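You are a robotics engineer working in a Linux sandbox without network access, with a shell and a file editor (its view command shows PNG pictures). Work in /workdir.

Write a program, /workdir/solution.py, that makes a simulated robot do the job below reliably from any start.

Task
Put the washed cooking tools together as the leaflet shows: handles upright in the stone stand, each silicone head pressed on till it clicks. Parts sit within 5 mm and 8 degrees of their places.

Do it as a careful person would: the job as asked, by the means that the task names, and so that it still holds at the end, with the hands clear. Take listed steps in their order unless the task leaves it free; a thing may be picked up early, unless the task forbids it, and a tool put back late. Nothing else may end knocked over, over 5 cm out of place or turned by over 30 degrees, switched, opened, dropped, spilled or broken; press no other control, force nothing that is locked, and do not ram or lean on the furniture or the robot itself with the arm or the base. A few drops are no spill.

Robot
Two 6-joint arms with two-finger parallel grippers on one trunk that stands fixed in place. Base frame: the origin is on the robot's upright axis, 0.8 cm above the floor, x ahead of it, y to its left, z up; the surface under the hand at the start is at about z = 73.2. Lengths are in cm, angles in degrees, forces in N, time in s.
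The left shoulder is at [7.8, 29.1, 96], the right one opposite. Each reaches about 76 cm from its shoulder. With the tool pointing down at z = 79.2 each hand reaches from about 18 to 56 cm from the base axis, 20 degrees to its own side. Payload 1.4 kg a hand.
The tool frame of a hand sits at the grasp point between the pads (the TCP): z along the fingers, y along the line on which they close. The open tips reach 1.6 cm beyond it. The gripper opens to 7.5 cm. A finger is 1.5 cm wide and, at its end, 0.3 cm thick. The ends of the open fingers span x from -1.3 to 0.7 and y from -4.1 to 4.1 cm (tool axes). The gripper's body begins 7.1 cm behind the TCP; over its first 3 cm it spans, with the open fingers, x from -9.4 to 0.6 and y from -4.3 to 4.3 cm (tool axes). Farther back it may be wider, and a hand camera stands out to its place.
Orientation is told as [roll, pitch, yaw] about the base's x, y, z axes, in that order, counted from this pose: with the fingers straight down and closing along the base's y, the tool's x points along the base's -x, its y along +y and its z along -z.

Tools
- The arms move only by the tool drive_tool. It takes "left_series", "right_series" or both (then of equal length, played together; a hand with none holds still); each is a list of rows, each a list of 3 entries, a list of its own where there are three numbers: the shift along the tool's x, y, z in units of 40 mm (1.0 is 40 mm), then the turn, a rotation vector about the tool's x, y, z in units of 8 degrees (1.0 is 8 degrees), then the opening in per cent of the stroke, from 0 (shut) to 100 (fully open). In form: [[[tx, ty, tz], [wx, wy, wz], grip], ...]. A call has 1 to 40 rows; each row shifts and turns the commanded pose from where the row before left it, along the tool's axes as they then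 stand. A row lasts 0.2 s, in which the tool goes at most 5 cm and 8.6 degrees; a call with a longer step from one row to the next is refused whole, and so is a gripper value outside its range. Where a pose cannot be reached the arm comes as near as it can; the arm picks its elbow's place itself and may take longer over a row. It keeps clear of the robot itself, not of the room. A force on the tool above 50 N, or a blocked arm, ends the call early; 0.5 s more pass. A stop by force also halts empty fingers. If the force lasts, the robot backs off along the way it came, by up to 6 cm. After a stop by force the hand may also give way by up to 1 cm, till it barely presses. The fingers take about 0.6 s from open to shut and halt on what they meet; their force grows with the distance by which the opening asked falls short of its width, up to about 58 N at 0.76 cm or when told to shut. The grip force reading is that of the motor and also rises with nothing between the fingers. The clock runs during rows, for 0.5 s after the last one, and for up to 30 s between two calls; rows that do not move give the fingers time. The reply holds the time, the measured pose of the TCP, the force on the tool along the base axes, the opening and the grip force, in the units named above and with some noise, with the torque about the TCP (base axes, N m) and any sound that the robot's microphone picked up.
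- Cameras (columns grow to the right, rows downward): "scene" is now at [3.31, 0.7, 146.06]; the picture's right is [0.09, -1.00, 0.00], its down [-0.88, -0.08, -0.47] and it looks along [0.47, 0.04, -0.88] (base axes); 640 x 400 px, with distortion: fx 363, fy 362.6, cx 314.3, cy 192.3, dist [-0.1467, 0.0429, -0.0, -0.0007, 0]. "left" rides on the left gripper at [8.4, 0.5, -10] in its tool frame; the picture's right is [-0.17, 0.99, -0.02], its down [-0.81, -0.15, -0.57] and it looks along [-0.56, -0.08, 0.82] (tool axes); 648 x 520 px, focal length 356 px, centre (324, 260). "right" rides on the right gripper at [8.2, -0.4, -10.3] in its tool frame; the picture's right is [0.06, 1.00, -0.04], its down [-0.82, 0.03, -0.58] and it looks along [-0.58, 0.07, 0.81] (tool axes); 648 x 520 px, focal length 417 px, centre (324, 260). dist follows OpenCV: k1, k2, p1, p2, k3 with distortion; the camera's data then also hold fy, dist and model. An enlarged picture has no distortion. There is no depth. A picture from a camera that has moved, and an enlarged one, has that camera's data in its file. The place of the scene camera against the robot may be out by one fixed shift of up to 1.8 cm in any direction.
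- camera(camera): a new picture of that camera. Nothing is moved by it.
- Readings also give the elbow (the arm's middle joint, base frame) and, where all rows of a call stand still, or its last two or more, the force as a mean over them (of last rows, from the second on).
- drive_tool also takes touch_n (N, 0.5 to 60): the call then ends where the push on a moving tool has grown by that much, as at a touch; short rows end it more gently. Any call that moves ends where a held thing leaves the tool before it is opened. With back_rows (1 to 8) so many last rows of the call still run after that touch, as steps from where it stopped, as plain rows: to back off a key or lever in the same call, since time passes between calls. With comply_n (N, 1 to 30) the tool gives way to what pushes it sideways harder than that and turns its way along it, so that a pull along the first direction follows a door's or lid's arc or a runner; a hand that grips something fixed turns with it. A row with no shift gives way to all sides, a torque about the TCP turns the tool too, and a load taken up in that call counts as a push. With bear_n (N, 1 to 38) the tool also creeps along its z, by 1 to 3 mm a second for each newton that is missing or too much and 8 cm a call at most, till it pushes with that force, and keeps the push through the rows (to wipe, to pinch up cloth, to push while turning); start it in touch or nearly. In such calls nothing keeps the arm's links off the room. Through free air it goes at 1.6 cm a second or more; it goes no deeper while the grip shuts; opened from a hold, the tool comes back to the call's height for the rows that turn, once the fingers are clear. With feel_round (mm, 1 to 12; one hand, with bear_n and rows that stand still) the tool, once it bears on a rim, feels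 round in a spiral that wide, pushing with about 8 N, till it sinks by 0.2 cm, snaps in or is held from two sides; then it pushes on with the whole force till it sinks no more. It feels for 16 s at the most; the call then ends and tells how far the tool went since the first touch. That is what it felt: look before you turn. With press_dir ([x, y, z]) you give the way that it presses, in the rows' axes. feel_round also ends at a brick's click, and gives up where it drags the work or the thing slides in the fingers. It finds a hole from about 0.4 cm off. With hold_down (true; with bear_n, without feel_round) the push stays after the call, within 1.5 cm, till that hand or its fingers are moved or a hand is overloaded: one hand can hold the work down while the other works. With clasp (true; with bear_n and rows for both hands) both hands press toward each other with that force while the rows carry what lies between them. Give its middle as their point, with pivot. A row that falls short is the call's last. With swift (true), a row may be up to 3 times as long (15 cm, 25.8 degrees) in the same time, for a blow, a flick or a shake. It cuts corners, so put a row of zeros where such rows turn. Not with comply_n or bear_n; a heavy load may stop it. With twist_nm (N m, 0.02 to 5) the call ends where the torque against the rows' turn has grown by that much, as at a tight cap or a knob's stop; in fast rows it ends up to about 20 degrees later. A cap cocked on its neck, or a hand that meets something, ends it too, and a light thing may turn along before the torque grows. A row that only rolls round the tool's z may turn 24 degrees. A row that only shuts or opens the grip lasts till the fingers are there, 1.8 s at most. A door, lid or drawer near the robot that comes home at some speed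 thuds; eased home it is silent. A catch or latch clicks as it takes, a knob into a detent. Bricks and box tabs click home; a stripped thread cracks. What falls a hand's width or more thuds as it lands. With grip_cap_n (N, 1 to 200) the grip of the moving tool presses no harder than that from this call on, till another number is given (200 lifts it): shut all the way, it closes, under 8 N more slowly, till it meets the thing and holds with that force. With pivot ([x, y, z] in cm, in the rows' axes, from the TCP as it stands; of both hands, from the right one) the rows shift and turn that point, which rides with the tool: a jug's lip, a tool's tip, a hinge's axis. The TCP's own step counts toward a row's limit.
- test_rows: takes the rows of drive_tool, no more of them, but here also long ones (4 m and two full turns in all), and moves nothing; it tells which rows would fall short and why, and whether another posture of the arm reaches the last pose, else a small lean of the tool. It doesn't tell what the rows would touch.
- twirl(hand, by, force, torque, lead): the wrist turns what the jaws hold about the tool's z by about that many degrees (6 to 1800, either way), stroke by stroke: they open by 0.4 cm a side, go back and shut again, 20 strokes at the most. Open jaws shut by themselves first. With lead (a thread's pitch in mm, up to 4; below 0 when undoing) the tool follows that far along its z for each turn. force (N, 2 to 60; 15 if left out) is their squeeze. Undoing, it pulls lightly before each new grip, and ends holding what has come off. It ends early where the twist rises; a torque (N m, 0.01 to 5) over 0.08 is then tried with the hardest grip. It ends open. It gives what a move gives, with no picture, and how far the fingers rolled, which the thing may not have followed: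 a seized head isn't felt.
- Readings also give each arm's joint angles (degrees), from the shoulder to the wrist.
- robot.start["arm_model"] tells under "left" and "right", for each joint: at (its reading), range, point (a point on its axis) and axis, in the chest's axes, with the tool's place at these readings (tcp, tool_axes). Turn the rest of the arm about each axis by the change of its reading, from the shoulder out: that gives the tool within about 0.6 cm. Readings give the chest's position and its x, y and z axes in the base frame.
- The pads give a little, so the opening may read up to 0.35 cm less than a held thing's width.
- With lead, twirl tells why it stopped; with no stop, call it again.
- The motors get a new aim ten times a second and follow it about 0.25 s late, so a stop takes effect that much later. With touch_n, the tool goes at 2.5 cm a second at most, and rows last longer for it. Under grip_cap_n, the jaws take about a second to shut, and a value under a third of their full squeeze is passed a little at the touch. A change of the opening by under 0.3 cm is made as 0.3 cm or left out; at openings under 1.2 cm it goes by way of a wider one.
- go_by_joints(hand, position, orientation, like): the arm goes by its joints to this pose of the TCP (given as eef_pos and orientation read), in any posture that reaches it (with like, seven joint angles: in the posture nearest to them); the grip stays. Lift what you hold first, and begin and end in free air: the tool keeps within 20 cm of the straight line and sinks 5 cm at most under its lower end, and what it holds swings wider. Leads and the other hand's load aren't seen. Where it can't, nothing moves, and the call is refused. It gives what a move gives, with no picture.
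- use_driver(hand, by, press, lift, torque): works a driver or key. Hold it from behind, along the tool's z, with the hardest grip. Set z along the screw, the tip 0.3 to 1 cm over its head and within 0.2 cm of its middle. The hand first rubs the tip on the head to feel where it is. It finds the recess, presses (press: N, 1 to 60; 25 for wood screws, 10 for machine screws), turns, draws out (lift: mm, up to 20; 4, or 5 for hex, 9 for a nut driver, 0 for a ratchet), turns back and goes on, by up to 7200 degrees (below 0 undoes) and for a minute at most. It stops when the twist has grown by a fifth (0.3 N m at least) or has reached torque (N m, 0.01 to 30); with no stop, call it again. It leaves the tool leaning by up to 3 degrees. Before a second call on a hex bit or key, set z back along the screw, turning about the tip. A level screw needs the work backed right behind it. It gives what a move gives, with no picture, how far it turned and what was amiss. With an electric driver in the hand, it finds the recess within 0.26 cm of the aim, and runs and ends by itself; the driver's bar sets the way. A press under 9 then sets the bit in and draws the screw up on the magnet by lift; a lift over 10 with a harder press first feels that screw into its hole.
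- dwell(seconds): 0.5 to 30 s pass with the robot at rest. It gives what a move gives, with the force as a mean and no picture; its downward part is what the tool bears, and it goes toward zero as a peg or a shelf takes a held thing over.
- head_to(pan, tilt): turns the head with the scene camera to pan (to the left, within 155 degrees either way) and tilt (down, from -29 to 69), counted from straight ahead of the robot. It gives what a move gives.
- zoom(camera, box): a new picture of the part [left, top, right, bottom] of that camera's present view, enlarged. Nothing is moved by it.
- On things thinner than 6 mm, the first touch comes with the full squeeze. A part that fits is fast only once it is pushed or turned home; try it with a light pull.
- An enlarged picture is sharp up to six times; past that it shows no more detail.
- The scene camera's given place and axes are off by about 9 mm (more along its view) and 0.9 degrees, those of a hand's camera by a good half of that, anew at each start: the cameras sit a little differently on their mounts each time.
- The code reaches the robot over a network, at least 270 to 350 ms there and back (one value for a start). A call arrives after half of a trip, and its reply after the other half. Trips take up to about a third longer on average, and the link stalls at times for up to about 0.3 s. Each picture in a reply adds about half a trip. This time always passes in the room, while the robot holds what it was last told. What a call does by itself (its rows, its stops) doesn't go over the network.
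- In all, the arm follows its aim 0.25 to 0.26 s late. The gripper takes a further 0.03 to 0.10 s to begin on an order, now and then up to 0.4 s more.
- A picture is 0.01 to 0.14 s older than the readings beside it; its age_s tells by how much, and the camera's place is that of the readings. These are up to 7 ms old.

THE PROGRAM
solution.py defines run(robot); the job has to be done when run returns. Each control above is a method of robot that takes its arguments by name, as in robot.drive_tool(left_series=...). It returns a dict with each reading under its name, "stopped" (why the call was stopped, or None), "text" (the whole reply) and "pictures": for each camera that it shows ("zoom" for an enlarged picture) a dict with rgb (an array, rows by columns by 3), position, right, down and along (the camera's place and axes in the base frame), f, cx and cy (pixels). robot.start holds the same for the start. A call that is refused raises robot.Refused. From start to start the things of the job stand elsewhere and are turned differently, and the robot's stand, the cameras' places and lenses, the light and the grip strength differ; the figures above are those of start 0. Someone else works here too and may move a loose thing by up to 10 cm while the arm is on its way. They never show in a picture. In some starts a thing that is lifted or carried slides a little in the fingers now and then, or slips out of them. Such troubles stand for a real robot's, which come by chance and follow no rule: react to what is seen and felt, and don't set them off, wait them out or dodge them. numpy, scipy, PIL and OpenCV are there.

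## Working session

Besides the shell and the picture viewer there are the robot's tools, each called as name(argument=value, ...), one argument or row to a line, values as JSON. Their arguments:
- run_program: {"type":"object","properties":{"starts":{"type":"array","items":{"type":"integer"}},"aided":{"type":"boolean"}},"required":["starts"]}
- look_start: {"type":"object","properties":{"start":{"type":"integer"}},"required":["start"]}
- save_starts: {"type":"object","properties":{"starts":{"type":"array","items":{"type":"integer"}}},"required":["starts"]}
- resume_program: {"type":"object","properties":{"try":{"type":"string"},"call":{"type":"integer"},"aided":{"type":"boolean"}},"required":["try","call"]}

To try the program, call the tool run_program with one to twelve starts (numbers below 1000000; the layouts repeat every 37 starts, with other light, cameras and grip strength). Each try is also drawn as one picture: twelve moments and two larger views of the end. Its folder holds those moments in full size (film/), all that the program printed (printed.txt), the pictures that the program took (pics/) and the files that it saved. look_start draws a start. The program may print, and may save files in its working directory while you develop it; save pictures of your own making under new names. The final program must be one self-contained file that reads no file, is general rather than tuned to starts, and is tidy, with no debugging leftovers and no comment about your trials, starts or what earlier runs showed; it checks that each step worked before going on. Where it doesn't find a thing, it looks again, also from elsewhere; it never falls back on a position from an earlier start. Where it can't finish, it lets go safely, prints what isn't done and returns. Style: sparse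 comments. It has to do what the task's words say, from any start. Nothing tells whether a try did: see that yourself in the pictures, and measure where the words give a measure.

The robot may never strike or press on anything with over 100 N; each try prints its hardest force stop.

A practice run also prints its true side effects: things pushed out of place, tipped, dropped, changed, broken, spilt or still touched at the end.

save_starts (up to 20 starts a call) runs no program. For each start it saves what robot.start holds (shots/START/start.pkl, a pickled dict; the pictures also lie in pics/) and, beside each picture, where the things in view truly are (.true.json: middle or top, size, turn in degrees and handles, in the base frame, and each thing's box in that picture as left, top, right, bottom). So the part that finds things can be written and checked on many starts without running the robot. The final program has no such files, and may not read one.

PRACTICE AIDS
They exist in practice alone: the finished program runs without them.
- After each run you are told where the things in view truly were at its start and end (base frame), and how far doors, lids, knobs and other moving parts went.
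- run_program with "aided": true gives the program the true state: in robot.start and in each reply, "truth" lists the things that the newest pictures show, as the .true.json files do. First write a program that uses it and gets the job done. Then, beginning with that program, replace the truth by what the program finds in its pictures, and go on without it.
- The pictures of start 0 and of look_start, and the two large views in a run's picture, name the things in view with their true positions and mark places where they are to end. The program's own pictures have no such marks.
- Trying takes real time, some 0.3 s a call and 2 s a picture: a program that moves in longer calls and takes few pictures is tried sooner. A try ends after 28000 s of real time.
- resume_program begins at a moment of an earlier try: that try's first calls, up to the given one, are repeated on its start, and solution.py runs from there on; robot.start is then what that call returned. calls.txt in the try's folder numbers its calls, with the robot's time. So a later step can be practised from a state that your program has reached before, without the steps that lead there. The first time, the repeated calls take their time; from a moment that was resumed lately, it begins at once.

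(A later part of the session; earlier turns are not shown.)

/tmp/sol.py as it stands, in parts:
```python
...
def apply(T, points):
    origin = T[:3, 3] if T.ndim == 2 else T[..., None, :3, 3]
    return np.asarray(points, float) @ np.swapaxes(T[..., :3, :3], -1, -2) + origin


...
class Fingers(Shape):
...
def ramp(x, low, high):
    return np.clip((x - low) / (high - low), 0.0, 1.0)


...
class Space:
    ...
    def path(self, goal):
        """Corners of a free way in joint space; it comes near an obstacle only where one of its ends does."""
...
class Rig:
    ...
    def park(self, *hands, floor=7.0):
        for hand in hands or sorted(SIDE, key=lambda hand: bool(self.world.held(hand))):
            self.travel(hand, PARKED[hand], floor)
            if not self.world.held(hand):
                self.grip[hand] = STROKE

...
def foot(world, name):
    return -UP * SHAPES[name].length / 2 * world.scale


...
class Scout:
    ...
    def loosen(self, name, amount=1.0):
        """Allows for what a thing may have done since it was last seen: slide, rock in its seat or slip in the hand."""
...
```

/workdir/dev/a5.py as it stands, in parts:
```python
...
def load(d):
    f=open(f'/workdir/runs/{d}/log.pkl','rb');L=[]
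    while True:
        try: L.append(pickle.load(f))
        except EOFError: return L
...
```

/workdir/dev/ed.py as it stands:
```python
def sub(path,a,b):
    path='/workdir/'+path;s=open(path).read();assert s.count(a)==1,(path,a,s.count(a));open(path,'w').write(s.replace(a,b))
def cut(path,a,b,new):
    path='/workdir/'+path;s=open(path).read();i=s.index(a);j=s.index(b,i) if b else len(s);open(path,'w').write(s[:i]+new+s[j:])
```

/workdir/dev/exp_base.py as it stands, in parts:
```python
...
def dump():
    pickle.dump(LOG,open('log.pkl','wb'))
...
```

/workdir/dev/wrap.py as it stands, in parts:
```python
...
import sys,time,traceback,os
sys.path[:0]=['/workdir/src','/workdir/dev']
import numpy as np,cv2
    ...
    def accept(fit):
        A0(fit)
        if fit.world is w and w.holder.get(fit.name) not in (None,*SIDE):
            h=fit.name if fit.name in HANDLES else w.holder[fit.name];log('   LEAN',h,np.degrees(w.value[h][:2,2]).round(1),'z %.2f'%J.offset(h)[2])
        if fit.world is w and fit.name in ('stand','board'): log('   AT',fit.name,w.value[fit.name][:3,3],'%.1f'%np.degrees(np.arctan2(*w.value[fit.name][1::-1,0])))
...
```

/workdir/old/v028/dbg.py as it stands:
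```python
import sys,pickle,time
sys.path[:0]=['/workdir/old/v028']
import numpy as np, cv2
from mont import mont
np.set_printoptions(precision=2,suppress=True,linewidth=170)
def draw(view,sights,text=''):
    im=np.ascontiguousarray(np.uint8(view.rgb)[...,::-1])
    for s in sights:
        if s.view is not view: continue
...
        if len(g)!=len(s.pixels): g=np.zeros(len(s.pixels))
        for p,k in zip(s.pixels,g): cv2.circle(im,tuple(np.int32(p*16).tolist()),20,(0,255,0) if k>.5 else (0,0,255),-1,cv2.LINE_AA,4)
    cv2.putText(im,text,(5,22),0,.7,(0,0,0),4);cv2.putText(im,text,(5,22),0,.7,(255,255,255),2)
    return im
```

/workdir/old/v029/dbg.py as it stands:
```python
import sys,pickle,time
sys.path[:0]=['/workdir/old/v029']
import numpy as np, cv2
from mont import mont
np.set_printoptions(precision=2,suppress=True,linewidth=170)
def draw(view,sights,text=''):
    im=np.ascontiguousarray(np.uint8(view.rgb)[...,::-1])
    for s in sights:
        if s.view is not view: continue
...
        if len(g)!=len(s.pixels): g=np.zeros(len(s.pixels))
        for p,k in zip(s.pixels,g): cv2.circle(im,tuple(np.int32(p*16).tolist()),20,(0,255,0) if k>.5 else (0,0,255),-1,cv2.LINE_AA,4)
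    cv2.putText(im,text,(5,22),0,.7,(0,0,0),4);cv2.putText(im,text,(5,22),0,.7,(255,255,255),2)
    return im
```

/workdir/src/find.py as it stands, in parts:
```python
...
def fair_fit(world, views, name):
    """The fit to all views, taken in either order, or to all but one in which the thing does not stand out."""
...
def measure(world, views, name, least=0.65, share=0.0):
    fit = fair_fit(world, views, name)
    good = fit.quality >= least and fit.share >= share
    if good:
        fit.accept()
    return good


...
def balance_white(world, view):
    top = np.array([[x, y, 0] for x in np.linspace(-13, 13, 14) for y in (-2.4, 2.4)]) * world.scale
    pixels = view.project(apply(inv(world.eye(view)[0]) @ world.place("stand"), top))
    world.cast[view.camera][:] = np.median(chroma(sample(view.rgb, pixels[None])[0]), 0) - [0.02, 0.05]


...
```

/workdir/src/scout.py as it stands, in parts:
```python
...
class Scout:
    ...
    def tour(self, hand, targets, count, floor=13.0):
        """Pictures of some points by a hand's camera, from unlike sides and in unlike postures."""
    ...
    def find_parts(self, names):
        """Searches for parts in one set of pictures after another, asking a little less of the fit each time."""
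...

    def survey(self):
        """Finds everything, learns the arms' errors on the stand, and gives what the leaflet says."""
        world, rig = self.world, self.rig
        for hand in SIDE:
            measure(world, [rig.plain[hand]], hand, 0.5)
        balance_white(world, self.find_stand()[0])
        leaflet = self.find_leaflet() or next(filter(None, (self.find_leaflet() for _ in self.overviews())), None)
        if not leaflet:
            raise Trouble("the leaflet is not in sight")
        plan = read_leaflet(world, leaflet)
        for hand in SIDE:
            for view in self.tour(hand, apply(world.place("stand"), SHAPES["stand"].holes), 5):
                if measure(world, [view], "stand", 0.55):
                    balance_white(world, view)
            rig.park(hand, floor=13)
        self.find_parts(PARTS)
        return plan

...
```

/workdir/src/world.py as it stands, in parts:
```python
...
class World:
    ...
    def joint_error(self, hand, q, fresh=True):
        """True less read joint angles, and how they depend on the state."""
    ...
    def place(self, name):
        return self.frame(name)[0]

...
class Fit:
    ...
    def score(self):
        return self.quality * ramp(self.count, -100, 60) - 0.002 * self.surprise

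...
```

```bash
cd /workdir && cat > /tmp/e.py <<'EOF'
import sys; sys.path.insert(0,'/workdir/dev')
from ed import *
sub('src/scout.py','''        for hand in SIDE:
            for view in self.tour(hand, apply(world.place("stand"), SHAPES["stand"].holes), 5):
                if measure(world, [view], "stand", 0.55):
                    balance_white(world, view)
            rig.park(hand, floor=13)
        self.find_parts(PARTS)''','''        for hand in SIDE:
            self.calibrate(hand)
        self.find_parts(PARTS)''')
sub('src/scout.py','''    def survey(self):
        """Finds everything, learns the arms' errors on the stand, and gives what the leaflet says."""
''','''    def calibrate(self, hand):
        """Learns an arm's errors from its camera's pictures of the stand, always taking the clearest one first."""
        world, views, used = self.world, [], 0
        for count, least in ((5, 0.78), (3, 0.68), (3, 0.55)):
            views += self.tour(hand, apply(world.place("stand"), SHAPES["stand"].holes), count)
            while views and (fit := max((Fit(world, [v], "stand") for v in views), key=Fit.score)).score() > least:
                fit.accept()
                balance_white(world, fit.sights[0].view)
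                views.remove(fit.sights[0].view)
                used += 1
            if used >= 4:
                break
        self.rig.park(hand, floor=13)

    def survey(self):
        """Finds everything and gives what the leaflet says."""
''')
EOF
python /tmp/e.py && cat > dev/c6.py <<'EOF'
import sys,pickle,glob,time
sys.path[:0]=['/workdir/src']
from job import *
for f in sorted(glob.glob('/workdir/view/cal_*.pkl')):
    for world,hand,views in pickle.load(open(f,'rb')):
        t=time.time();out=[]
        while views:
            fit=max((Fit(world,[v],'stand') for v in views),key=Fit.score)
            out.append('%.2f/%.0f'%(fit.score(),fit.surprise))
            if fit.score()<.78: break
            fit.accept();balance_white(world,fit.sights[0].view);views.remove(fit.sights[0].view)
        print(f[-20:],hand,out,'%.1fs'%(time.time()-t))
EOF
OMP_NUM_THREADS=1 python dev/c6.py; cat dev/wrap.py; cat dev/tr.sh dev/snap.sh
```

```text
/cal_026_start80.pkl left ['0.97/13', '0.99/4', '0.99/6', '0.93/1', '0.93/1'] 0.6s
/cal_026_start80.pkl right ['0.99/5', '1.00/2', '1.00/1', '1.00/1', '1.00/2'] 0.6s
/cal_026_start81.pkl left ['0.98/10', '0.99/2', '0.99/5', '0.99/2', '0.97/4'] 0.6s
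/cal_026_start81.pkl right ['1.00/1', '1.00/1', '0.99/3', '0.95/2', '0.95/2'] 0.5s
cal_029_start117.pkl left ['0.98/9', '0.99/3', '0.99/3', '1.00/2', '0.77/2'] 0.5s
cal_029_start117.pkl right ['0.99/5', '1.00/1', '1.00/1', '1.00/0', '1.00/1'] 0.5s
cal_029_start118.pkl left ['0.98/12', '0.99/3', '0.99/3', '0.99/1', '0.99/2'] 0.5s
cal_029_start118.pkl right ['0.99/3', '1.00/1', '1.00/1', '0.99/2', '0.97/5'] 0.5s
"""Dev wrapper: logs every call, traces the job, draws the fits."""
import sys,time,traceback,os
sys.path[:0]=['/workdir/src','/workdir/dev']
import numpy as np,cv2
import job,find,world as W,rig as RG
from job import *
from harness import Logged,End
from dbg import draw,mont
from mock1 import desc
def go(robot,out='.',replay=None,upto=None,pics=False,state=None):
    R=Logged(robot,replay,upto);f=open(out+'/trace.txt','w');J=job.Job(R);w=J.world;t0=time.time()
    if state:
        import pickle
        old,J.hole,J.rig.aim,J.grasp=pickle.load(open('/workdir/view/st_%s.pkl'%state,'rb'))
        for c in w.cast: w.cast[c][:]=old.cast[c]
        old.cast=w.cast;w.__dict__.update(old.__dict__);J.rig.reply=robot.start;J.steps=J.row=HEADS;J.first_places=w.boxes(w.lying())
        J.clicked={n for n in HEADS if w.holder.get(n) in HANDLES};J.rig.grip={h:0 if w.held(h) else 7.5 for h in SIDE};J.rig.look('scene')
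    def log(*a): print('%4d %5.0f'%(R.n,R.time),*a,file=f,flush=True)
    F0=Fit.__init__;A0=Fit.accept
    def init(fit,world,views,name,*a):
        F0(fit,world,views,name,*a)
        if world is not w: return
        log('   fit',name,' '.join('%s%d:%.2f'%(s.view.camera[0],len(s.points),q) for s,q in zip(fit.sights,fit.qualities)),'S%.0f'%fit.surprise)
        if pics and fit.sights:
            os.makedirs(out+'/fits',exist_ok=True);cv2.imwrite(out+'/fits/%04d_%s.jpg'%(R.n,name.replace(' ','')),mont([draw(v,fit.sights,'%d %s'%(R.n,v.camera)) for v in views],min(3,len(views)),560))
    def init2(fit,world,views,name,*a): fit.name=name;init(fit,world,views,name,*a)
    def accept(fit):
        A0(fit)
        if fit.world is w and w.holder.get(fit.name) not in (None,*SIDE):
            h=fit.name if fit.name in HANDLES else w.holder[fit.name];log('   LEAN',h,np.degrees(w.value[h][:2,2]).round(1),'z %.2f'%J.offset(h)[2])
        if fit.world is w and fit.name in ('stand','board'): log('   AT',fit.name,w.value[fit.name][:3,3],'%.1f'%np.degrees(np.arctan2(*w.value[fit.name][1::-1,0])))
    Fit.__init__=init2;Fit.accept=accept
    T0=Trouble.__init__
    Trouble.__init__=lambda s,m:(T0(s,m),log('TROUBLE',m))[0]
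    def traced(cls,n):
        g=getattr(cls,n)
        def h(s,*a,**k):
            if n=='take':
                log('TAKE',a[0],a[1],desc(w,a[1],a[2]));r=g(s,*a,**k);log('GRIP width %.2f read %.2f force %.0f'%(a[2].width,w.opening[a[0]],s.rig.reply[a[0]+'_gripper_force']));return r
            if n=='check_hold':
                r=g(s,*a,**k);D=w.value[a[0]]@J.grasp.pose;log('  HOLD',D[:3,3],np.degrees(rotvec(D)).round(1));return r
            log(n.upper(),*[x for x in a if isinstance(x,(str,list,tuple))]);return g(s,*a,**k)
        setattr(cls,n,h)
    for n in ('pick','take','pass_on','enter','put_down','press','let_go','stand_up','grip_again','withdraw','survey','find_parts','find_stand','search_hand','watch','check_hold','catch_up'):
        traced(job.Job if hasattr(job.Job,n) else Scout,n)
    d0=RG.Rig.drive;known=set(R.start)
    def drive(s,hand,joints,**o):
        gp=Space(w,hand,surroundings(w)).gap(np.array(joints)) if len(joints)>9 and 'stand' in w.holder else None
        try: return d0(s,hand,joints,**o)
        finally:
            r=s.reply;ex={k:v for k,v in r.items() if k not in known and 'allow a turn' not in k and k!='truth' and 'mean' not in k}
            log('      .',hand[0],len(joints),np.round(r[hand+'_eef_pos'],1),'lag',s.aim[hand]-w.joints[hand],'F',r[hand+'_contact_force'],'g',r[hand+'_gripper_width'],'' if gp is None else 'GAP %.1f %.1f@%d %.1f'%(gp[0],gp.min(),gp.argmin(),gp[-1]),ex or '',r['stopped'] or '')
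    RG.Rig.drive=drive
    if 'truth' in R.start:
        g=np.random.default_rng(int(abs(R.start['left_eef_pos'][0])*100+abs(R.start['right_eef_pos'][1])*1e4));drops=[0];lean=[0]
        def faulty(s,hand,joints,**o):
            n=w.held(hand)
            if n and sys._getframe(2).f_code.co_name=='travel' and len(joints)>6 and drops[0]<(2 if n in HANDLES else 5) and g.random()<.3:
                drops[0]+=1;drive(s,hand,joints[:g.integers(2,len(joints))],**o);log('INJECT drop',n,w.place(n)[:3,3]);print('drop',n,w.place(n)[:3,3].round())
                s.fingers(hand,min(7.5,w.opening[hand]+3.5));s.fingers(hand,s.grip[hand]);s.fingers(hand,0);raise Trouble('dropped')
            return drive(s,hand,joints,**o)
        RG.Rig.drive=faulty;su=job.Job.stand_up
        def stand_up(s,name):
            su(s,name)
            if name in HEADS and not lean[0] and g.random()<.4:
                lean[0]=1;h=w.holder[name];log('INJECT lean',name);print('lean',name);butt=apply(w.place('stand'),(SHAPES['stand'].holes[s.hole[name]]-UP*HOLE_DEPTH)*w.scale)
                s.rig.glide(h,nudge(np.r_[butt,w.place('stand')[:3,0]*g.choice([-.065,.065])])@shift(-butt)@w.place(h))
        job.Job.stand_up=stand_up
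    def note(s,name):
        D=inv(s.seat(name))@w.place(name);D=D@pose(turn(UP,180*(D[0,0]<0)));log('  MISS',name,s.offset(name),np.degrees(rotvec(D)).round(1),'doubt %.3f'%norm(w.doubt(name,s.base(name),apply(w.place(name),foot(w,name)))))
    job.Job.note=note
    try: J.work();J.finish()
    except End as e: log('END',e)
    except Exception: log(traceback.format_exc());print(traceback.format_exc()[-300:])
    print('calls',R.n,'pics',R.pics,'robot',R.time,'real',round(time.time()-t0),'cpu',round(time.process_time()))
    return J
if __name__=='__main__':
    d=sys.argv[1];os.makedirs('/workdir/view/rp',exist_ok=True);os.system('rm -rf /workdir/view/rp/fits')
    J=go(None,'/workdir/view/rp',f'/workdir/runs/{d}/log.pkl',int(sys.argv[2]) if len(sys.argv)>2 else None,True)
#!/bin/bash
# tr.sh run from to [grep -v pattern]
awk -v a=$2 -v b=$3 '($1>=a && $1<=b)' /workdir/runs/$1/trace.txt | grep -v "${4:-zzzz}" | sed "s/{'stops so far[^}]*}//; s/  */ /g" | cut -c1-${W:-130}
#!/bin/bash
# freeze src+dev for the next run, so that edits do not disturb it and replays stay possible
d=/workdir/old/v$1; rm -rf $d; mkdir -p $d; cp /workdir/src/*.py $d/
for f in wrap harness dbg mock1 mont; do sed "s#'/workdir/src','/workdir/dev'#'$d'#" /workdir/dev/$f.py > $d/$f.py; done
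printf "import sys;sys.path[:0]=['$d']\nimport wrap\ndef run(robot): wrap.go(robot,pics=True)\n" > /workdir/solution.py
```

```bash
cd /workdir && cat dev/c4.py; ls runs/029_start116/fits | grep blue | tr '\n' ' '; W=150 sh dev/tr.sh 029_start116 620 860 ' \. ' | head -120
```

```text
"""replay a run; at each fair_fit compare the two orders of the views"""
import sys,pickle,os,copy
own='/workdir/old/v'+sys.argv[1][:3];sys.path[:0]=[own]
import job,scout,find,wrap,numpy as np
from job import *
f0=find.fair_fit
def ff(world,views,name):
    a=Fit(world,views,name)
    if len(a.sights)>1 and name not in SIDE:
        b=Fit(world,views[::-1],name)
        P=[world.value[name]@nudge(f.gain[world.index[name]]@f.d) for f in (a,b)]
        print('O',sys.argv[1],name.replace(' ',''),str(world.holder[name]).replace(' ',''),'%.2f %.0f %.2f %.0f'%(a.quality,a.surprise,b.quality,b.surprise),'%.2f %.1f'%apart(*P),np.round(a.qualities,2),np.round(b.qualities[::-1],2))
    return f0(world,views,name)
scout.fair_fit=find.fair_fit=ff
d='/workdir/view/rp_'+sys.argv[1];os.makedirs(d,exist_ok=True)
wrap.go(None,d,f'/workdir/runs/{sys.argv[1]}/log.pkl',None,False)
0048_blue.jpg 0358_blue.jpg 0431_blue.jpg 0499_blue.jpg 0592_blue.jpg 0596_blue.jpg 0601_blue.jpg 0615_blue.jpg 0622_blue.jpg 0627_blue.jpg 0640_blue.jpg 0648_blue.jpg 0653_blue.jpg 0665_blue.jpg 0670_blue.jpg 0705_blue.jpg 0707_blue.jpg 0711_blue.jpg 0715_blue.jpg 0724_blue.jpg 0728_blue.jpg 0740_blue.jpg 0745_blue.jpg 0757_blue.jpg 0762_blue.jpg 0770_blue.jpg 0790_blue.jpg 0796_blue.jpg  622 908 fit blue r113:0.81 s59:0.48 l128:0.63 S25
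 622 908 fit blue l113:0.67 s44:0.70 r122:0.66 S26
 622 908 fit blue r112:0.80 s59:0.48 l122:0.64 S21
 622 908 fit blue l110:0.68 s40:0.77 r119:0.66 S18
 622 908 fit blue r118:0.63 s31:0.81 l115:0.71 S10
 622 908 fit blue l112:0.72 s32:0.80 r117:0.64 S10
 622 908 SEARCH_HAND blue
 623 914 WATCH left
 627 918 fit blue l111:0.78 r117:0.67 s37:0.55 S29
 627 918 fit blue s45:0.46 r116:0.73 l126:0.67 S25
 627 918 fit blue l99:0.77 r120:0.62 s28:0.67 S20
 627 918 fit blue s26:0.67 r117:0.62 l101:0.76 S20
 627 918 fit blue l96:0.79 r120:0.74 s21:0.81 S11
 627 918 fit blue s35:0.58 r114:0.66 l111:0.83 S14
 627 918 TROUBLE blue has slid in the fingers
 627 918 WITHDRAW
 628 921 CATCH_UP
 632 921 fit stand s63:1.00 s71:1.00 s76:1.00 S0
 632 921 AT stand [43.35 14.62 76.85] -8.8
 632 921 fit handle 1 s33:1.00 s30:1.00 s28:1.00 S2
 632 921 LEAN handle 1 [ 0.2 -0. ] z 0.01
 632 921 fit handle 2 s28:1.00 s24:1.00 s25:1.00 S1
 632 921 LEAN handle 2 [ 0.2 -0. ] z 0.10
 632 921 fit handle 3 s64:0.95 s64:0.93 s63:0.90 S1
 632 921 LEAN handle 3 [ 0.2 -0.1] z -0.02
 632 921 fit handle 4 s30:0.98 s26:1.00 s26:1.00 S3
 632 921 LEAN handle 4 [0.4 0.1] z 0.06
 632 921 fit pink s116:0.98 s114:0.99 s103:0.98 S1
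 632 921 LEAN handle 2 [0.2 0. ] z 0.10
 632 921 fit green s112:0.97 s103:0.98 s99:0.97 S1
 632 921 LEAN handle 4 [0.5 0.1] z 0.06
 632 921 fit yellow s89:0.94 s83:0.93 s81:0.91 S7
 632 921 LEAN handle 1 [ 0.1 -0.1] z 0.01
 632 921 PASS_ON blue
 632 921 ENTER blue
 634 927 fit stand s71:1.00 S0
 634 927 AT stand [43.35 14.62 76.85] -8.8
 634 927 fit leaflet s69:0.95 S0
 636 931 WATCH left
 640 934 fit blue r106:0.76 s40:0.71 l134:0.67 S9
 640 934 fit blue l132:0.69 s41:0.67 r106:0.76 S10
 640 934 fit blue r106:0.74 s41:0.71 l133:0.69 S9
 640 934 fit blue l131:0.66 s41:0.68 r106:0.77 S8
 640 934 fit blue r108:0.71 s40:0.70 l135:0.69 S7
 640 934 fit blue l132:0.68 s39:0.72 r107:0.78 S5
 640 934 HOLD [ 0.13 -0.01 -0.38] [-4.1 -2.1 -1. ]
 640 934 fit stand s60:1.00 l55:1.00 S2
 640 934 AT stand [43.34 14.62 76.85] -8.8
 640 934 fit handle 3 r45:0.99 s80:0.97 l116:1.00 S3
 640 934 LEAN handle 3 [ 0.1 -0.1] z -0.01
 640 934 MISS blue [-0.33 0.1 3.69] [-0.3 1.3 0.4] doubt 0.037
 644 942 WATCH left
 648 944 fit blue r109:0.68 s36:0.73 l136:0.71 S10
 648 944 fit blue l132:0.70 s36:0.74 r109:0.68 S10
 648 944 fit blue r111:0.67 s36:0.68 l131:0.71 S5
 648 944 fit blue l128:0.70 s38:0.71 r111:0.71 S3
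 648 944 fit blue r113:0.67 s36:0.73 l132:0.69 S4
 648 944 fit blue l131:0.72 s37:0.69 r118:0.64 S4
 648 944 SEARCH_HAND blue
 649 950 WATCH left
 653 954 fit blue l113:0.74 r116:0.70 s27:0.72 S11
 653 954 fit blue s26:0.76 r112:0.68 l114:0.75 S11
 653 954 fit blue l112:0.77 r113:0.68 s30:0.66 S10
 653 954 fit blue s28:0.69 r117:0.69 l115:0.74 S10
 653 954 fit blue l114:0.75 r123:0.67 s29:0.69 S7
 653 954 fit blue s31:0.66 r121:0.71 l117:0.77 S7
 653 954 fit blue l116:0.75 r120:0.68 s27:0.72 S7
 653 954 fit blue s27:0.74 r124:0.69 l117:0.76 S6
 653 954 fit blue l117:0.75 r120:0.67 s27:0.70 S7
 653 954 fit blue s27:0.74 r124:0.68 l117:0.75 S7
 653 954 fit blue l116:0.75 r120:0.68 s29:0.67 S7
 653 954 fit blue s27:0.70 r122:0.68 l115:0.74 S6
 653 954 TROUBLE blue has slid in the fingers
 653 954 WITHDRAW
 654 962 CATCH_UP
 658 962 fit stand s62:1.00 s70:1.00 s75:1.00 S0
 658 962 AT stand [43.35 14.62 76.85] -8.8
 658 962 fit handle 1 s32:1.00 s29:1.00 s27:1.00 S1
 658 962 LEAN handle 1 [ 0.1 -0. ] z 0.01
 658 962 fit handle 2 s28:1.00 s25:1.00 s24:1.00 S1
 658 962 LEAN handle 2 [ 0.2 -0. ] z 0.10
 658 962 fit handle 3 s55:0.96 s50:0.97 s48:0.98 S1
 658 962 LEAN handle 3 [ 0.1 -0.1] z -0.00
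 658 962 fit handle 4 s30:1.00 s27:1.00 s26:1.00 S1
 658 962 LEAN handle 4 [0.5 0.1] z 0.06
 658 962 fit pink s121:0.98 s113:0.98 s105:0.98 S0
 658 962 LEAN handle 2 [ 0.2 -0. ] z 0.10
 658 962 fit green s109:0.97 s106:0.98 s97:0.98 S0
 658 962 LEAN handle 4 [0.5 0.1] z 0.06
 658 962 fit yellow s86:0.97 s83:0.96 s76:0.98 S6
 658 962 LEAN handle 1 [ 0.2 -0. ] z 0.02
 658 962 PASS_ON blue
 658 962 ENTER blue
 660 969 fit stand s72:1.00 S0
 660 969 AT stand [43.35 14.62 76.85] -8.8
 660 969 fit leaflet s74:0.93 S0
 661 970 WATCH left
 665 973 fit blue r124:0.69 s38:0.72 l133:0.67 S4
 665 973 fit blue l135:0.67 s38:0.75 r124:0.68 S4
 665 973 fit blue r126:0.68 s39:0.74 l134:0.66 S4
 665 973 fit blue l133:0.68 s38:0.72 r124:0.70 S4
 665 973 fit blue r123:0.68 s40:0.72 l135:0.67 S4
 665 973 fit blue l134:0.69 s37:0.74 r125:0.69 S4
 665 973 SEARCH_HAND blue
 666 978 WATCH left
 670 982 fit blue l123:0.76 r125:0.68 s25:0.77 S5
 670 982 fit blue s26:0.77 r127:0.68 l123:0.76 S5
 670 982 fit blue l124:0.77 r127:0.67 s28:0.71 S5
 670 982 fit blue s28:0.71 r124:0.68 l124:0.74 S5
 670 982 fit blue l122:0.75 r125:0.68 s26:0.78 S5
 670 982 fit blue s26:0.77 r126:0.68 l123:0.74 S5
 670 982 fit blue l122:0.76 r124:0.69 s29:0.71 S4
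 670 982 fit blue s28:0.73 r123:0.70 l121:0.75 S4
 670 982 fit blue l121:0.78 r127:0.69 s29:0.72 S4
 670 982 fit blue s29:0.69 r122:0.68 l124:0.74 S4
 670 982 fit blue l121:0.76 r125:0.69 s26:0.76 S5
 670 982 fit blue s27:0.72 r128:0.66 l120:0.76 S5
 670 982 TROUBLE blue has slid in the fingers
 670 982 WITHDRAW
 671 989 CATCH_UP
```

```bash
cd /workdir && cat > dev/c7.py <<'EOF'
"""replay a run; pickle world and views at each confirm of a held head"""
import sys,pickle,os,copy
own='/workdir/old/v'+sys.argv[1][:3];sys.path[:0]=[own]
import job,scout,find,wrap,numpy as np
from job import *
c0=Scout.confirm;cases=[]
def slim(v):
    v=copy.copy(v);v.rgb=np.float16(v.rgb);v.lab=None;return v
def confirm(s,views,name,*a,**k):
    if name in sys.argv[2:] and s.world.holder[name] in SIDE:
        cases.append((s.rig.robot.n,copy.deepcopy(s.world),[slim(v) for v in views],name,a))
    return c0(s,views,name,*a,**k)
Scout.confirm=confirm
d='/workdir/view/rp_'+sys.argv[1];os.makedirs(d,exist_ok=True)
wrap.go(None,d,f'/workdir/runs/{sys.argv[1]}/log.pkl',None,False)
pickle.dump(cases,open(f'/workdir/view/hold_{sys.argv[1]}.pkl','wb'))
EOF
df -h /workdir | tail -1; cat dev/dbg.py; export OMP_NUM_THREADS=1; (time python dev/c7.py 029_start116 blue) 2>&1 | tail -12 &
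(python dev/c7.py 029_start119 blue) 2>&1 | tail -5; wait; ls -la view/hold_*
```

```text
/dev/vda        252G   32G   50G  40% /
import sys,pickle,time
sys.path[:0]=['/workdir/src','/workdir/dev']
import numpy as np, cv2
from mont import mont
np.set_printoptions(precision=2,suppress=True,linewidth=170)
def draw(view,sights,text=''):
    im=np.ascontiguousarray(np.uint8(view.rgb)[...,::-1])
    for s in sights:
        if s.view is not view: continue
        g=getattr(s,'agreement',np.zeros(len(s.pixels)))
        if len(g)!=len(s.pixels): g=np.zeros(len(s.pixels))
        for p,k in zip(s.pixels,g): cv2.circle(im,tuple(np.int32(p*16).tolist()),20,(0,255,0) if k>.5 else (0,0,255),-1,cv2.LINE_AA,4)
    cv2.putText(im,text,(5,22),0,.7,(0,0,0),4);cv2.putText(im,text,(5,22),0,.7,(255,255,255),2)
    return im
Setback: blue has slid in the fingers
Setback: blue is not home yet
All four tools are put together.
calls 749 pics 268 robot 1078.7 real 75 cpu 75
Setback: blue has slid in the fingers
Setback: blue has slid in the fingers
Setback: blue has slid in the fingers
Setback: blue is laid down, to be taken up afresh
Setback: blue has slid in the fingers
Setback: blue has slid in the fingers
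All four tools are put together.
calls 796 pics 308 robot 1183.5 real 100 cpu 100

real	1m40.798s
user	1m39.457s
sys	0m0.670s
-rw-r--r-- 1 agent agent 103993869 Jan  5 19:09 view/hold_029_start116.pkl
-rw-r--r-- 1 agent agent  32096794 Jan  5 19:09 view/hold_029_start119.pkl
```

```bash
cd /workdir && cat > dev/c8.py <<'EOF'
import sys,pickle,glob,time
sys.path[:0]=['/workdir/src','/workdir/dev']
from job import *
from dbg import draw,mont
def load(run):
    cs=pickle.load(open(f'/workdir/view/hold_{run}.pkl','rb'))
    for n,w,views,name,a in cs:
        for v in views:
            v.rgb=np.float32(v.rgb);v.lab=cv2.cvtColor((v.rgb/255.0)**0.8,cv2.COLOR_RGB2Lab)*np.float32([.6,1,1])
    return cs
def crop(s,size=520):
    lo,hi=s.pixels.min(0),s.pixels.max(0);c=(lo+hi)/2;r=(hi-lo).max()/2*1.25+5;k=size/(2*r)
    A=np.array([[k,0,-k*(c[0]-r)],[0,k,-k*(c[1]-r)]]);im=cv2.warpAffine(np.ascontiguousarray(np.uint8(s.view.rgb)[...,::-1]),A,(size,size),flags=cv2.INTER_CUBIC)
    for p,g in zip(s.pixels,s.agreement): cv2.circle(im,tuple(np.int32((A@np.r_[p,1])*16).tolist()),24,(0,255,0) if g>.5 else (0,0,255),-1,cv2.LINE_AA,4)
    return im
if __name__=='__main__':
    ims=[]
    for n,w,views,name,a in load(sys.argv[1]):
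        if str(n) in sys.argv[2:]:
            sys.argv.remove(str(n))
            S=Scout.__new__(Scout);S.world=w;S.loosen(name,1);f=Fit(w,views,name);print(n,f.qualities,w.opening,w.gripped,w.scale)
            ims+=[crop(s) for s in f.sights]+[np.zeros((520,520,3),np.uint8)]*(3-len(f.sights))
    cv2.imwrite('/workdir/view/a.png',np.vstack([np.hstack(ims[i:i+3]) for i in range(0,len(ims),3)]))
EOF
export OMP_NUM_THREADS=1; python dev/c8.py 029_start116 648 670 724
```

```text
648 [np.float64(0.6801750954019483), np.float64(0.7139094482783237), np.float64(0.7123915361317297)] {'left': 7.46, 'right': 3.45} {'left': np.float64(0.9792599446208465), 'right': np.float64(3.9567492403805202)} 0.9476057581596677
670 [np.float64(0.745411265727469), np.float64(0.6680177185574864), np.float64(0.7869234434949437)] {'left': 7.46, 'right': 3.45} {'left': np.float64(0.9792599446208465), 'right': np.float64(3.9567492403805202)} 0.9475408802811075
724 [np.float64(0.7570485426890422), np.float64(0.5725748804744999)] {'left': 7.46, 'right': 2.41} {'left': np.float64(0.9792599446208465), 'right': np.float64(2.543032598933806)} 0.9471441328056138
```

View /workdir/view/a.png

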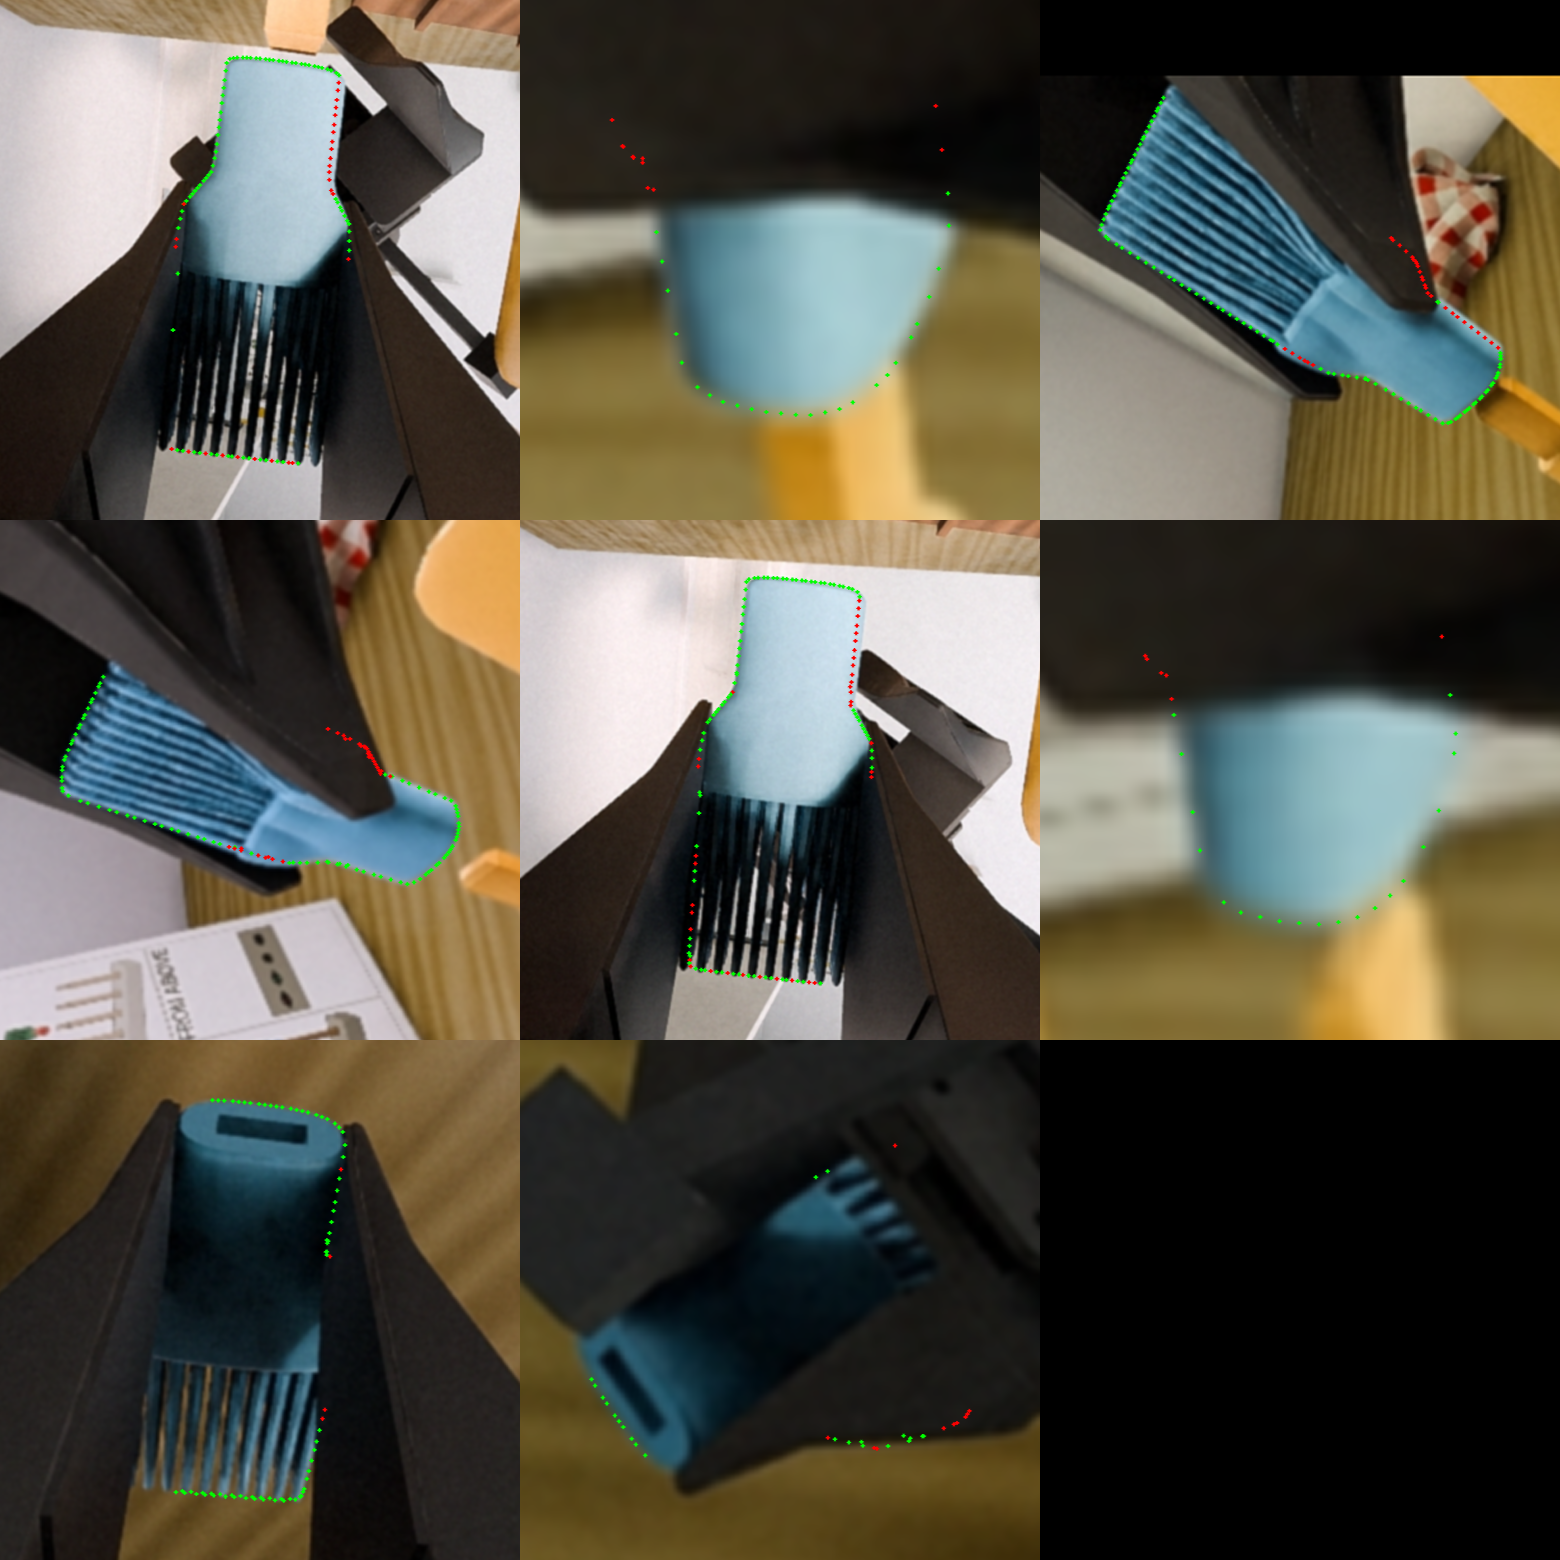

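```bash
cd /workdir && export OMP_NUM_THREADS=1; ls runs | grep -E '^029_' | xargs -P2 -I{} sh -c 'python dev/c7.py {} pink green yellow blue 2>&1 | tail -1'; du -sh view/hold_* | tail -12
```

```text
calls 676 pics 246 robot 961.3 real 69 cpu 68
calls 633 pics 225 robot 911.0 real 74 cpu 74
calls 687 pics 247 robot 1031.1 real 76 cpu 76
calls 658 pics 228 robot 955.1 real 75 cpu 75
calls 680 pics 242 robot 1045.1 real 85 cpu 85
calls 758 pics 265 robot 1155.3 real 94 cpu 93
calls 796 pics 308 robot 1183.5 real 102 cpu 102
calls 711 pics 246 robot 1090.2 real 114 cpu 113
calls 749 pics 268 robot 1078.7 real 78 cpu 78
calls 777 pics 271 robot 1170.4 real 87 cpu 86
Still running in the background as job /tmp/bash_jobs.1000/3cd159dc02ac (pid 13911).
```

```bash
cd /workdir && sleep 100; cat /tmp/bash_jobs.1000/3cd159dc02ac/stdout | tail -14; cat > dev/c9.py <<'EOF'
"""compare squash / mask models on held heads"""
import sys,glob,collections
from c8 import *
import world as WM
def shape_model(kind):
    def shape(self,name,view):
        if name in SIDE: return Fingers(view.opening[name])
        shape,hand=copy.copy(SHAPES[name]),self.holder[name]
        if name in HEADS and hand in SIDE:
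            squash=np.clip(1-(view.opening[hand]+0.13)/(0.97*self.gripped[hand]),0,1/3)
            if kind=='none': squash=0
            elif kind!='uniform':
                pad=apply(inv(self.value[name]),PAD)
                squash=squash*ramp(abs(shape.vertices[:,2:]-pad[2]),kind[1],kind[0])
            shape.vertices=shape.vertices*(1-squash*self.value[name][1,:3]**2)
        return shape
    return shape
S0=World.spheres
def exact(self,hand,q,on_tool):
    return S0(self,hand,q+self.joint_error(hand,q)[0]-self.value[hand,'offset'],on_tool)
kinds=[('uniform',0),('uniform',1),('none',1),((.8,2),1),((1,3.5),1)]
out=[]
for run in sys.argv[2:]:
    last=None
    for n,w0,views,name,a in load(run):
        if n==last: continue
        last=n;row=[]
        for kind,ex in kinds:
            World.shape=shape_model(kind);World.spheres=exact if ex else S0
            w=copy.deepcopy(w0);S=Scout.__new__(Scout);S.world=w;S.loosen(name,1);f=fair_fit(w,views,name)
            row.append((f.quality,f.surprise,f.count))
        h=w.holder[name];T=w.value[name];pad=apply(inv(T),PAD)
        out.append((run,n,name,'w' if abs(T[1,0])>.7 else 't',pad[2]-foot(w,name)[2],1-(w.opening[h]+.13)/(.97*w.gripped[h]),row))
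pickle.dump(out,open(sys.argv[1],'wb'))
EOF
export OMP_NUM_THREADS=1; R=($(ls view | grep '^hold_' | sed 's/hold_//;s/.pkl//' | grep -v 118)); (python dev/c9.py /tmp/a.pkl ${R[@]:0:6} & python dev/c9.py /tmp/b.pkl ${R[@]:6}; wait) 2>&1 | tail
cat > /tmp/s.py <<'EOF'
import pickle,numpy as np,collections
np.set_printoptions(precision=3,suppress=True,linewidth=170)
o=pickle.load(open('/tmp/a.pkl','rb'))+pickle.load(open('/tmp/b.pkl','rb'))
g=collections.defaultdict(list)
for r in o: g[r[2],r[3],'neck' if r[4]<2.5 else 'mid' if r[4]<4.8 else 'blade'].append(r)
for k in sorted(g):
    a=np.array([r[6] for r in g[k]],float);print(k,len(a),'sq %.2f'%np.mean([r[5] for r in g[k]]),a[...,0].mean(0),'min',a[...,0].min(0).round(2),a[...,1].mean(0).round(1),a[...,2].mean(0).round())
EOF
python /tmp/s.py
```

```text
calls 676 pics 246 robot 961.3 real 69 cpu 68
calls 633 pics 225 robot 911.0 real 74 cpu 74
calls 687 pics 247 robot 1031.1 real 76 cpu 76
calls 658 pics 228 robot 955.1 real 75 cpu 75
calls 680 pics 242 robot 1045.1 real 85 cpu 85
calls 758 pics 265 robot 1155.3 real 94 cpu 93
calls 796 pics 308 robot 1183.5 real 102 cpu 102
calls 711 pics 246 robot 1090.2 real 114 cpu 113
calls 749 pics 268 robot 1078.7 real 78 cpu 78
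calls 777 pics 271 robot 1170.4 real 87 cpu 86
calls 689 pics 256 robot 1042.5 real 70 cpu 70
('blue', 't', 'blade') 8 sq -0.10 [0.943 0.968 0.968 0.968 0.968] min [0.88 0.95 0.95 0.95 0.95] [5.3 5.6 5.6 5.6 5.6] [336. 306. 306. 306. 306.]
('blue', 'w', 'blade') 12 sq -0.01 [0.877 0.898 0.903 0.89  0.884] min [0.69 0.73 0.76 0.66 0.6 ] [10.2 12.1 19.5 12.  10.2] [330. 291. 291. 291. 292.]
('blue', 'w', 'mid') 18 sq 0.03 [0.811 0.844 0.88  0.875 0.872] min [0.69 0.75 0.8  0.79 0.78] [11.7 11.3  9.   8.9  9.3] [278. 251. 243. 248. 248.]
('blue', 'w', 'neck') 38 sq -0.03 [0.826 0.868 0.868 0.868 0.868] min [0.56 0.61 0.61 0.61 0.61] [10.1  9.8  9.8  9.8  9.8] [256. 239. 239. 239. 239.]
('green', 't', 'blade') 49 sq -0.24 [0.967 0.984 0.984 0.984 0.984] min [0.92 0.92 0.92 0.92 0.92] [3.9 3.8 3.8 3.8 3.8] [298. 276. 276. 276. 276.]
('green', 'w', 'neck') 11 sq -0.03 [0.899 0.934 0.934 0.934 0.934] min [0.81 0.86 0.86 0.86 0.86] [7.5 7.9 7.9 7.9 7.9] [258. 248. 248. 248. 248.]
('pink', 't', 'blade') 21 sq 0.04 [0.963 0.982 0.922 0.92  0.925] min [0.92 0.96 0.64 0.63 0.66] [3.7 4.1 5.6 4.7 4.4] [298. 274. 273. 273. 274.]
('pink', 'w', 'blade') 26 sq 0.04 [0.97  0.98  0.862 0.878 0.898] min [0.87 0.92 0.35 0.41 0.51] [3.8 3.3 4.7 6.8 7.1] [261. 234. 236. 232. 231.]
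('yellow', 't', 'blade') 21 sq -0.09 [0.963 0.974 0.974 0.974 0.974] min [0.93 0.95 0.95 0.95 0.95] [9.8 9.6 9.6 9.6 9.6] [297. 276. 276. 276. 276.]
('yellow', 'w', 'blade') 9 sq -0.03 [0.973 0.989 0.989 0.989 0.989] min [0.94 0.94 0.94 0.94 0.94] [5.3 4.9 4.9 4.9 4.9] [276. 243. 243. 243. 243.]
('yellow', 'w', 'mid') 17 sq -0.02 [0.95  0.971 0.971 0.971 0.971] min [0.9 0.9 0.9 0.9 0.9] [5.  4.8 4.8 4.8 4.8] [249. 230. 230. 230. 230.]
('yellow', 'w', 'neck') 34 sq -0.02 [0.94  0.957 0.957 0.957 0.957] min [0.77 0.83 0.83 0.83 0.83] [5.6 5.3 5.3 5.3 5.3] [280. 269. 269. 269. 269.]
```

```bash
cd /workdir && cat >> /tmp/s.py <<'EOF'
print()
for r in o:
    if r[5]>0.015 or r[6][1][0]<.78: print(r[0][-3:],r[1],r[2],r[3],'%.1f sq %.2f'%(r[4],r[5]),np.array(r[6])[:,0].round(2),np.array(r[6])[:,1].round(),np.array(r[6])[1,2])
EOF
python /tmp/s.py | tail -n +13
```

```text
100 364 pink w 5.4 sq 0.32 [0.96 0.96 0.35 0.43 0.56] [ 3.  2.  7.  7. 13.] 141.0
111 338 pink t 5.6 sq 0.30 [0.97 0.99 0.79 0.79 0.81] [1. 1. 5. 5. 3.] 197.0
113 383 pink w 5.8 sq 0.32 [0.99 1.   0.41 0.58 0.64] [ 4.  4. 20. 55. 47.] 154.0
113 594 blue w 4.1 sq 0.03 [0.88 0.9  0.91 0.92 0.92] [13. 14.  9.  9. 10.] 168.0
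113 600 blue w 4.0 sq 0.04 [0.88 0.9  0.9  0.9  0.9 ] [12. 13. 10. 10. 10.] 350.0
113 609 blue w 4.0 sq 0.04 [0.89 0.89 0.9  0.89 0.91] [ 8. 10.  5.  5.  6.] 301.0
113 623 blue w 4.0 sq 0.04 [0.89 0.88 0.89 0.9  0.9 ] [7. 8. 7. 5. 6.] 318.0
114 352 pink t 7.5 sq 0.31 [0.93 0.97 0.73 0.72 0.73] [4. 3. 2. 3. 3.] 191.0
115 382 pink w 6.0 sq 0.32 [0.99 1.   0.36 0.41 0.51] [ 2.  2.  5.  5. 12.] 119.0
116 378 pink w 5.4 sq 0.31 [1.   1.   0.38 0.41 0.56] [ 1.  2.  6.  6. 17.] 140.0
116 615 blue w 3.6 sq 0.07 [0.77 0.76 0.86 0.86 0.84] [21. 21.  7.  7.  9.] 162.0
116 622 blue w 3.7 sq 0.07 [0.69 0.77 0.8  0.81 0.8 ] [26. 26. 26. 25. 26.] 281.0
116 627 blue w 3.7 sq 0.07 [0.69 0.81 0.85 0.86 0.84] [28. 20. 22. 22. 22.] 244.0
116 640 blue w 3.5 sq 0.07 [0.7  0.76 0.82 0.79 0.78] [9. 7. 6. 6. 7.] 243.0
116 648 blue w 3.5 sq 0.07 [0.7  0.77 0.86 0.86 0.85] [7. 8. 4. 4. 4.] 230.0
116 653 blue w 3.5 sq 0.07 [0.73 0.82 0.89 0.87 0.86] [11. 10.  3.  2.  2.] 187.0
116 665 blue w 3.5 sq 0.07 [0.69 0.75 0.83 0.82 0.82] [4. 4. 6. 7. 6.] 229.0
116 670 blue w 3.5 sq 0.07 [0.72 0.8  0.88 0.89 0.88] [5. 3. 3. 3. 2.] 193.0
116 724 blue w 0.9 sq -0.03 [0.7  0.73 0.73 0.73 0.73] [2. 0. 0. 0. 0.] 50.0
116 740 blue w 0.2 sq -0.03 [0.6  0.61 0.61 0.61 0.61] [18. 20. 20. 20. 20.] 75.0
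116 745 blue w 0.2 sq -0.03 [0.57 0.7  0.7  0.7  0.7 ] [6. 1. 1. 1. 1.] 47.0
117 383 pink t 5.3 sq 0.33 [0.98 0.99 0.8  0.77 0.8 ] [1. 2. 7. 6. 3.] 192.0
117 639 blue w 0.9 sq -0.02 [0.79 0.77 0.77 0.77 0.77] [12. 12. 12. 12. 12.] 229.0
119 363 pink t 5.1 sq 0.32 [0.97 1.   0.64 0.63 0.66] [ 1.  1. 22.  5.  5.] 148.0
119 628 blue w 1.1 sq -0.01 [0.56 0.77 0.77 0.77 0.77] [ 5. 25. 25. 25. 25.] 51.0
119 716 blue w 3.4 sq 0.06 [0.82 0.84 0.88 0.84 0.84] [11. 12.  9.  8. 10.] 255.0
120 354 pink w 5.4 sq 0.34 [0.97 0.98 0.36 0.44 0.55] [ 4.  2. 11. 29. 22.] 163.0
t94 366 pink t 5.4 sq 0.28 [0.98 0.99 0.72 0.73 0.74] [4. 4. 6. 6. 3.] 181.0
t94 590 blue w 7.3 sq 0.04 [0.79 0.81 0.76 0.74 0.74] [7. 6. 9. 8. 8.] 132.0
t94 596 blue w 7.6 sq 0.04 [0.69 0.73 0.82 0.66 0.6 ] [ 18.  50. 121.  34.  16.] 375.0
t94 608 blue w 7.6 sq 0.04 [0.85 0.88 0.88 0.88 0.89] [31. 31. 38. 38. 37.] 374.0
t94 613 blue w 7.6 sq 0.04 [0.84 0.86 0.88 0.88 0.88] [10. 11. 18. 16. 14.] 387.0
```

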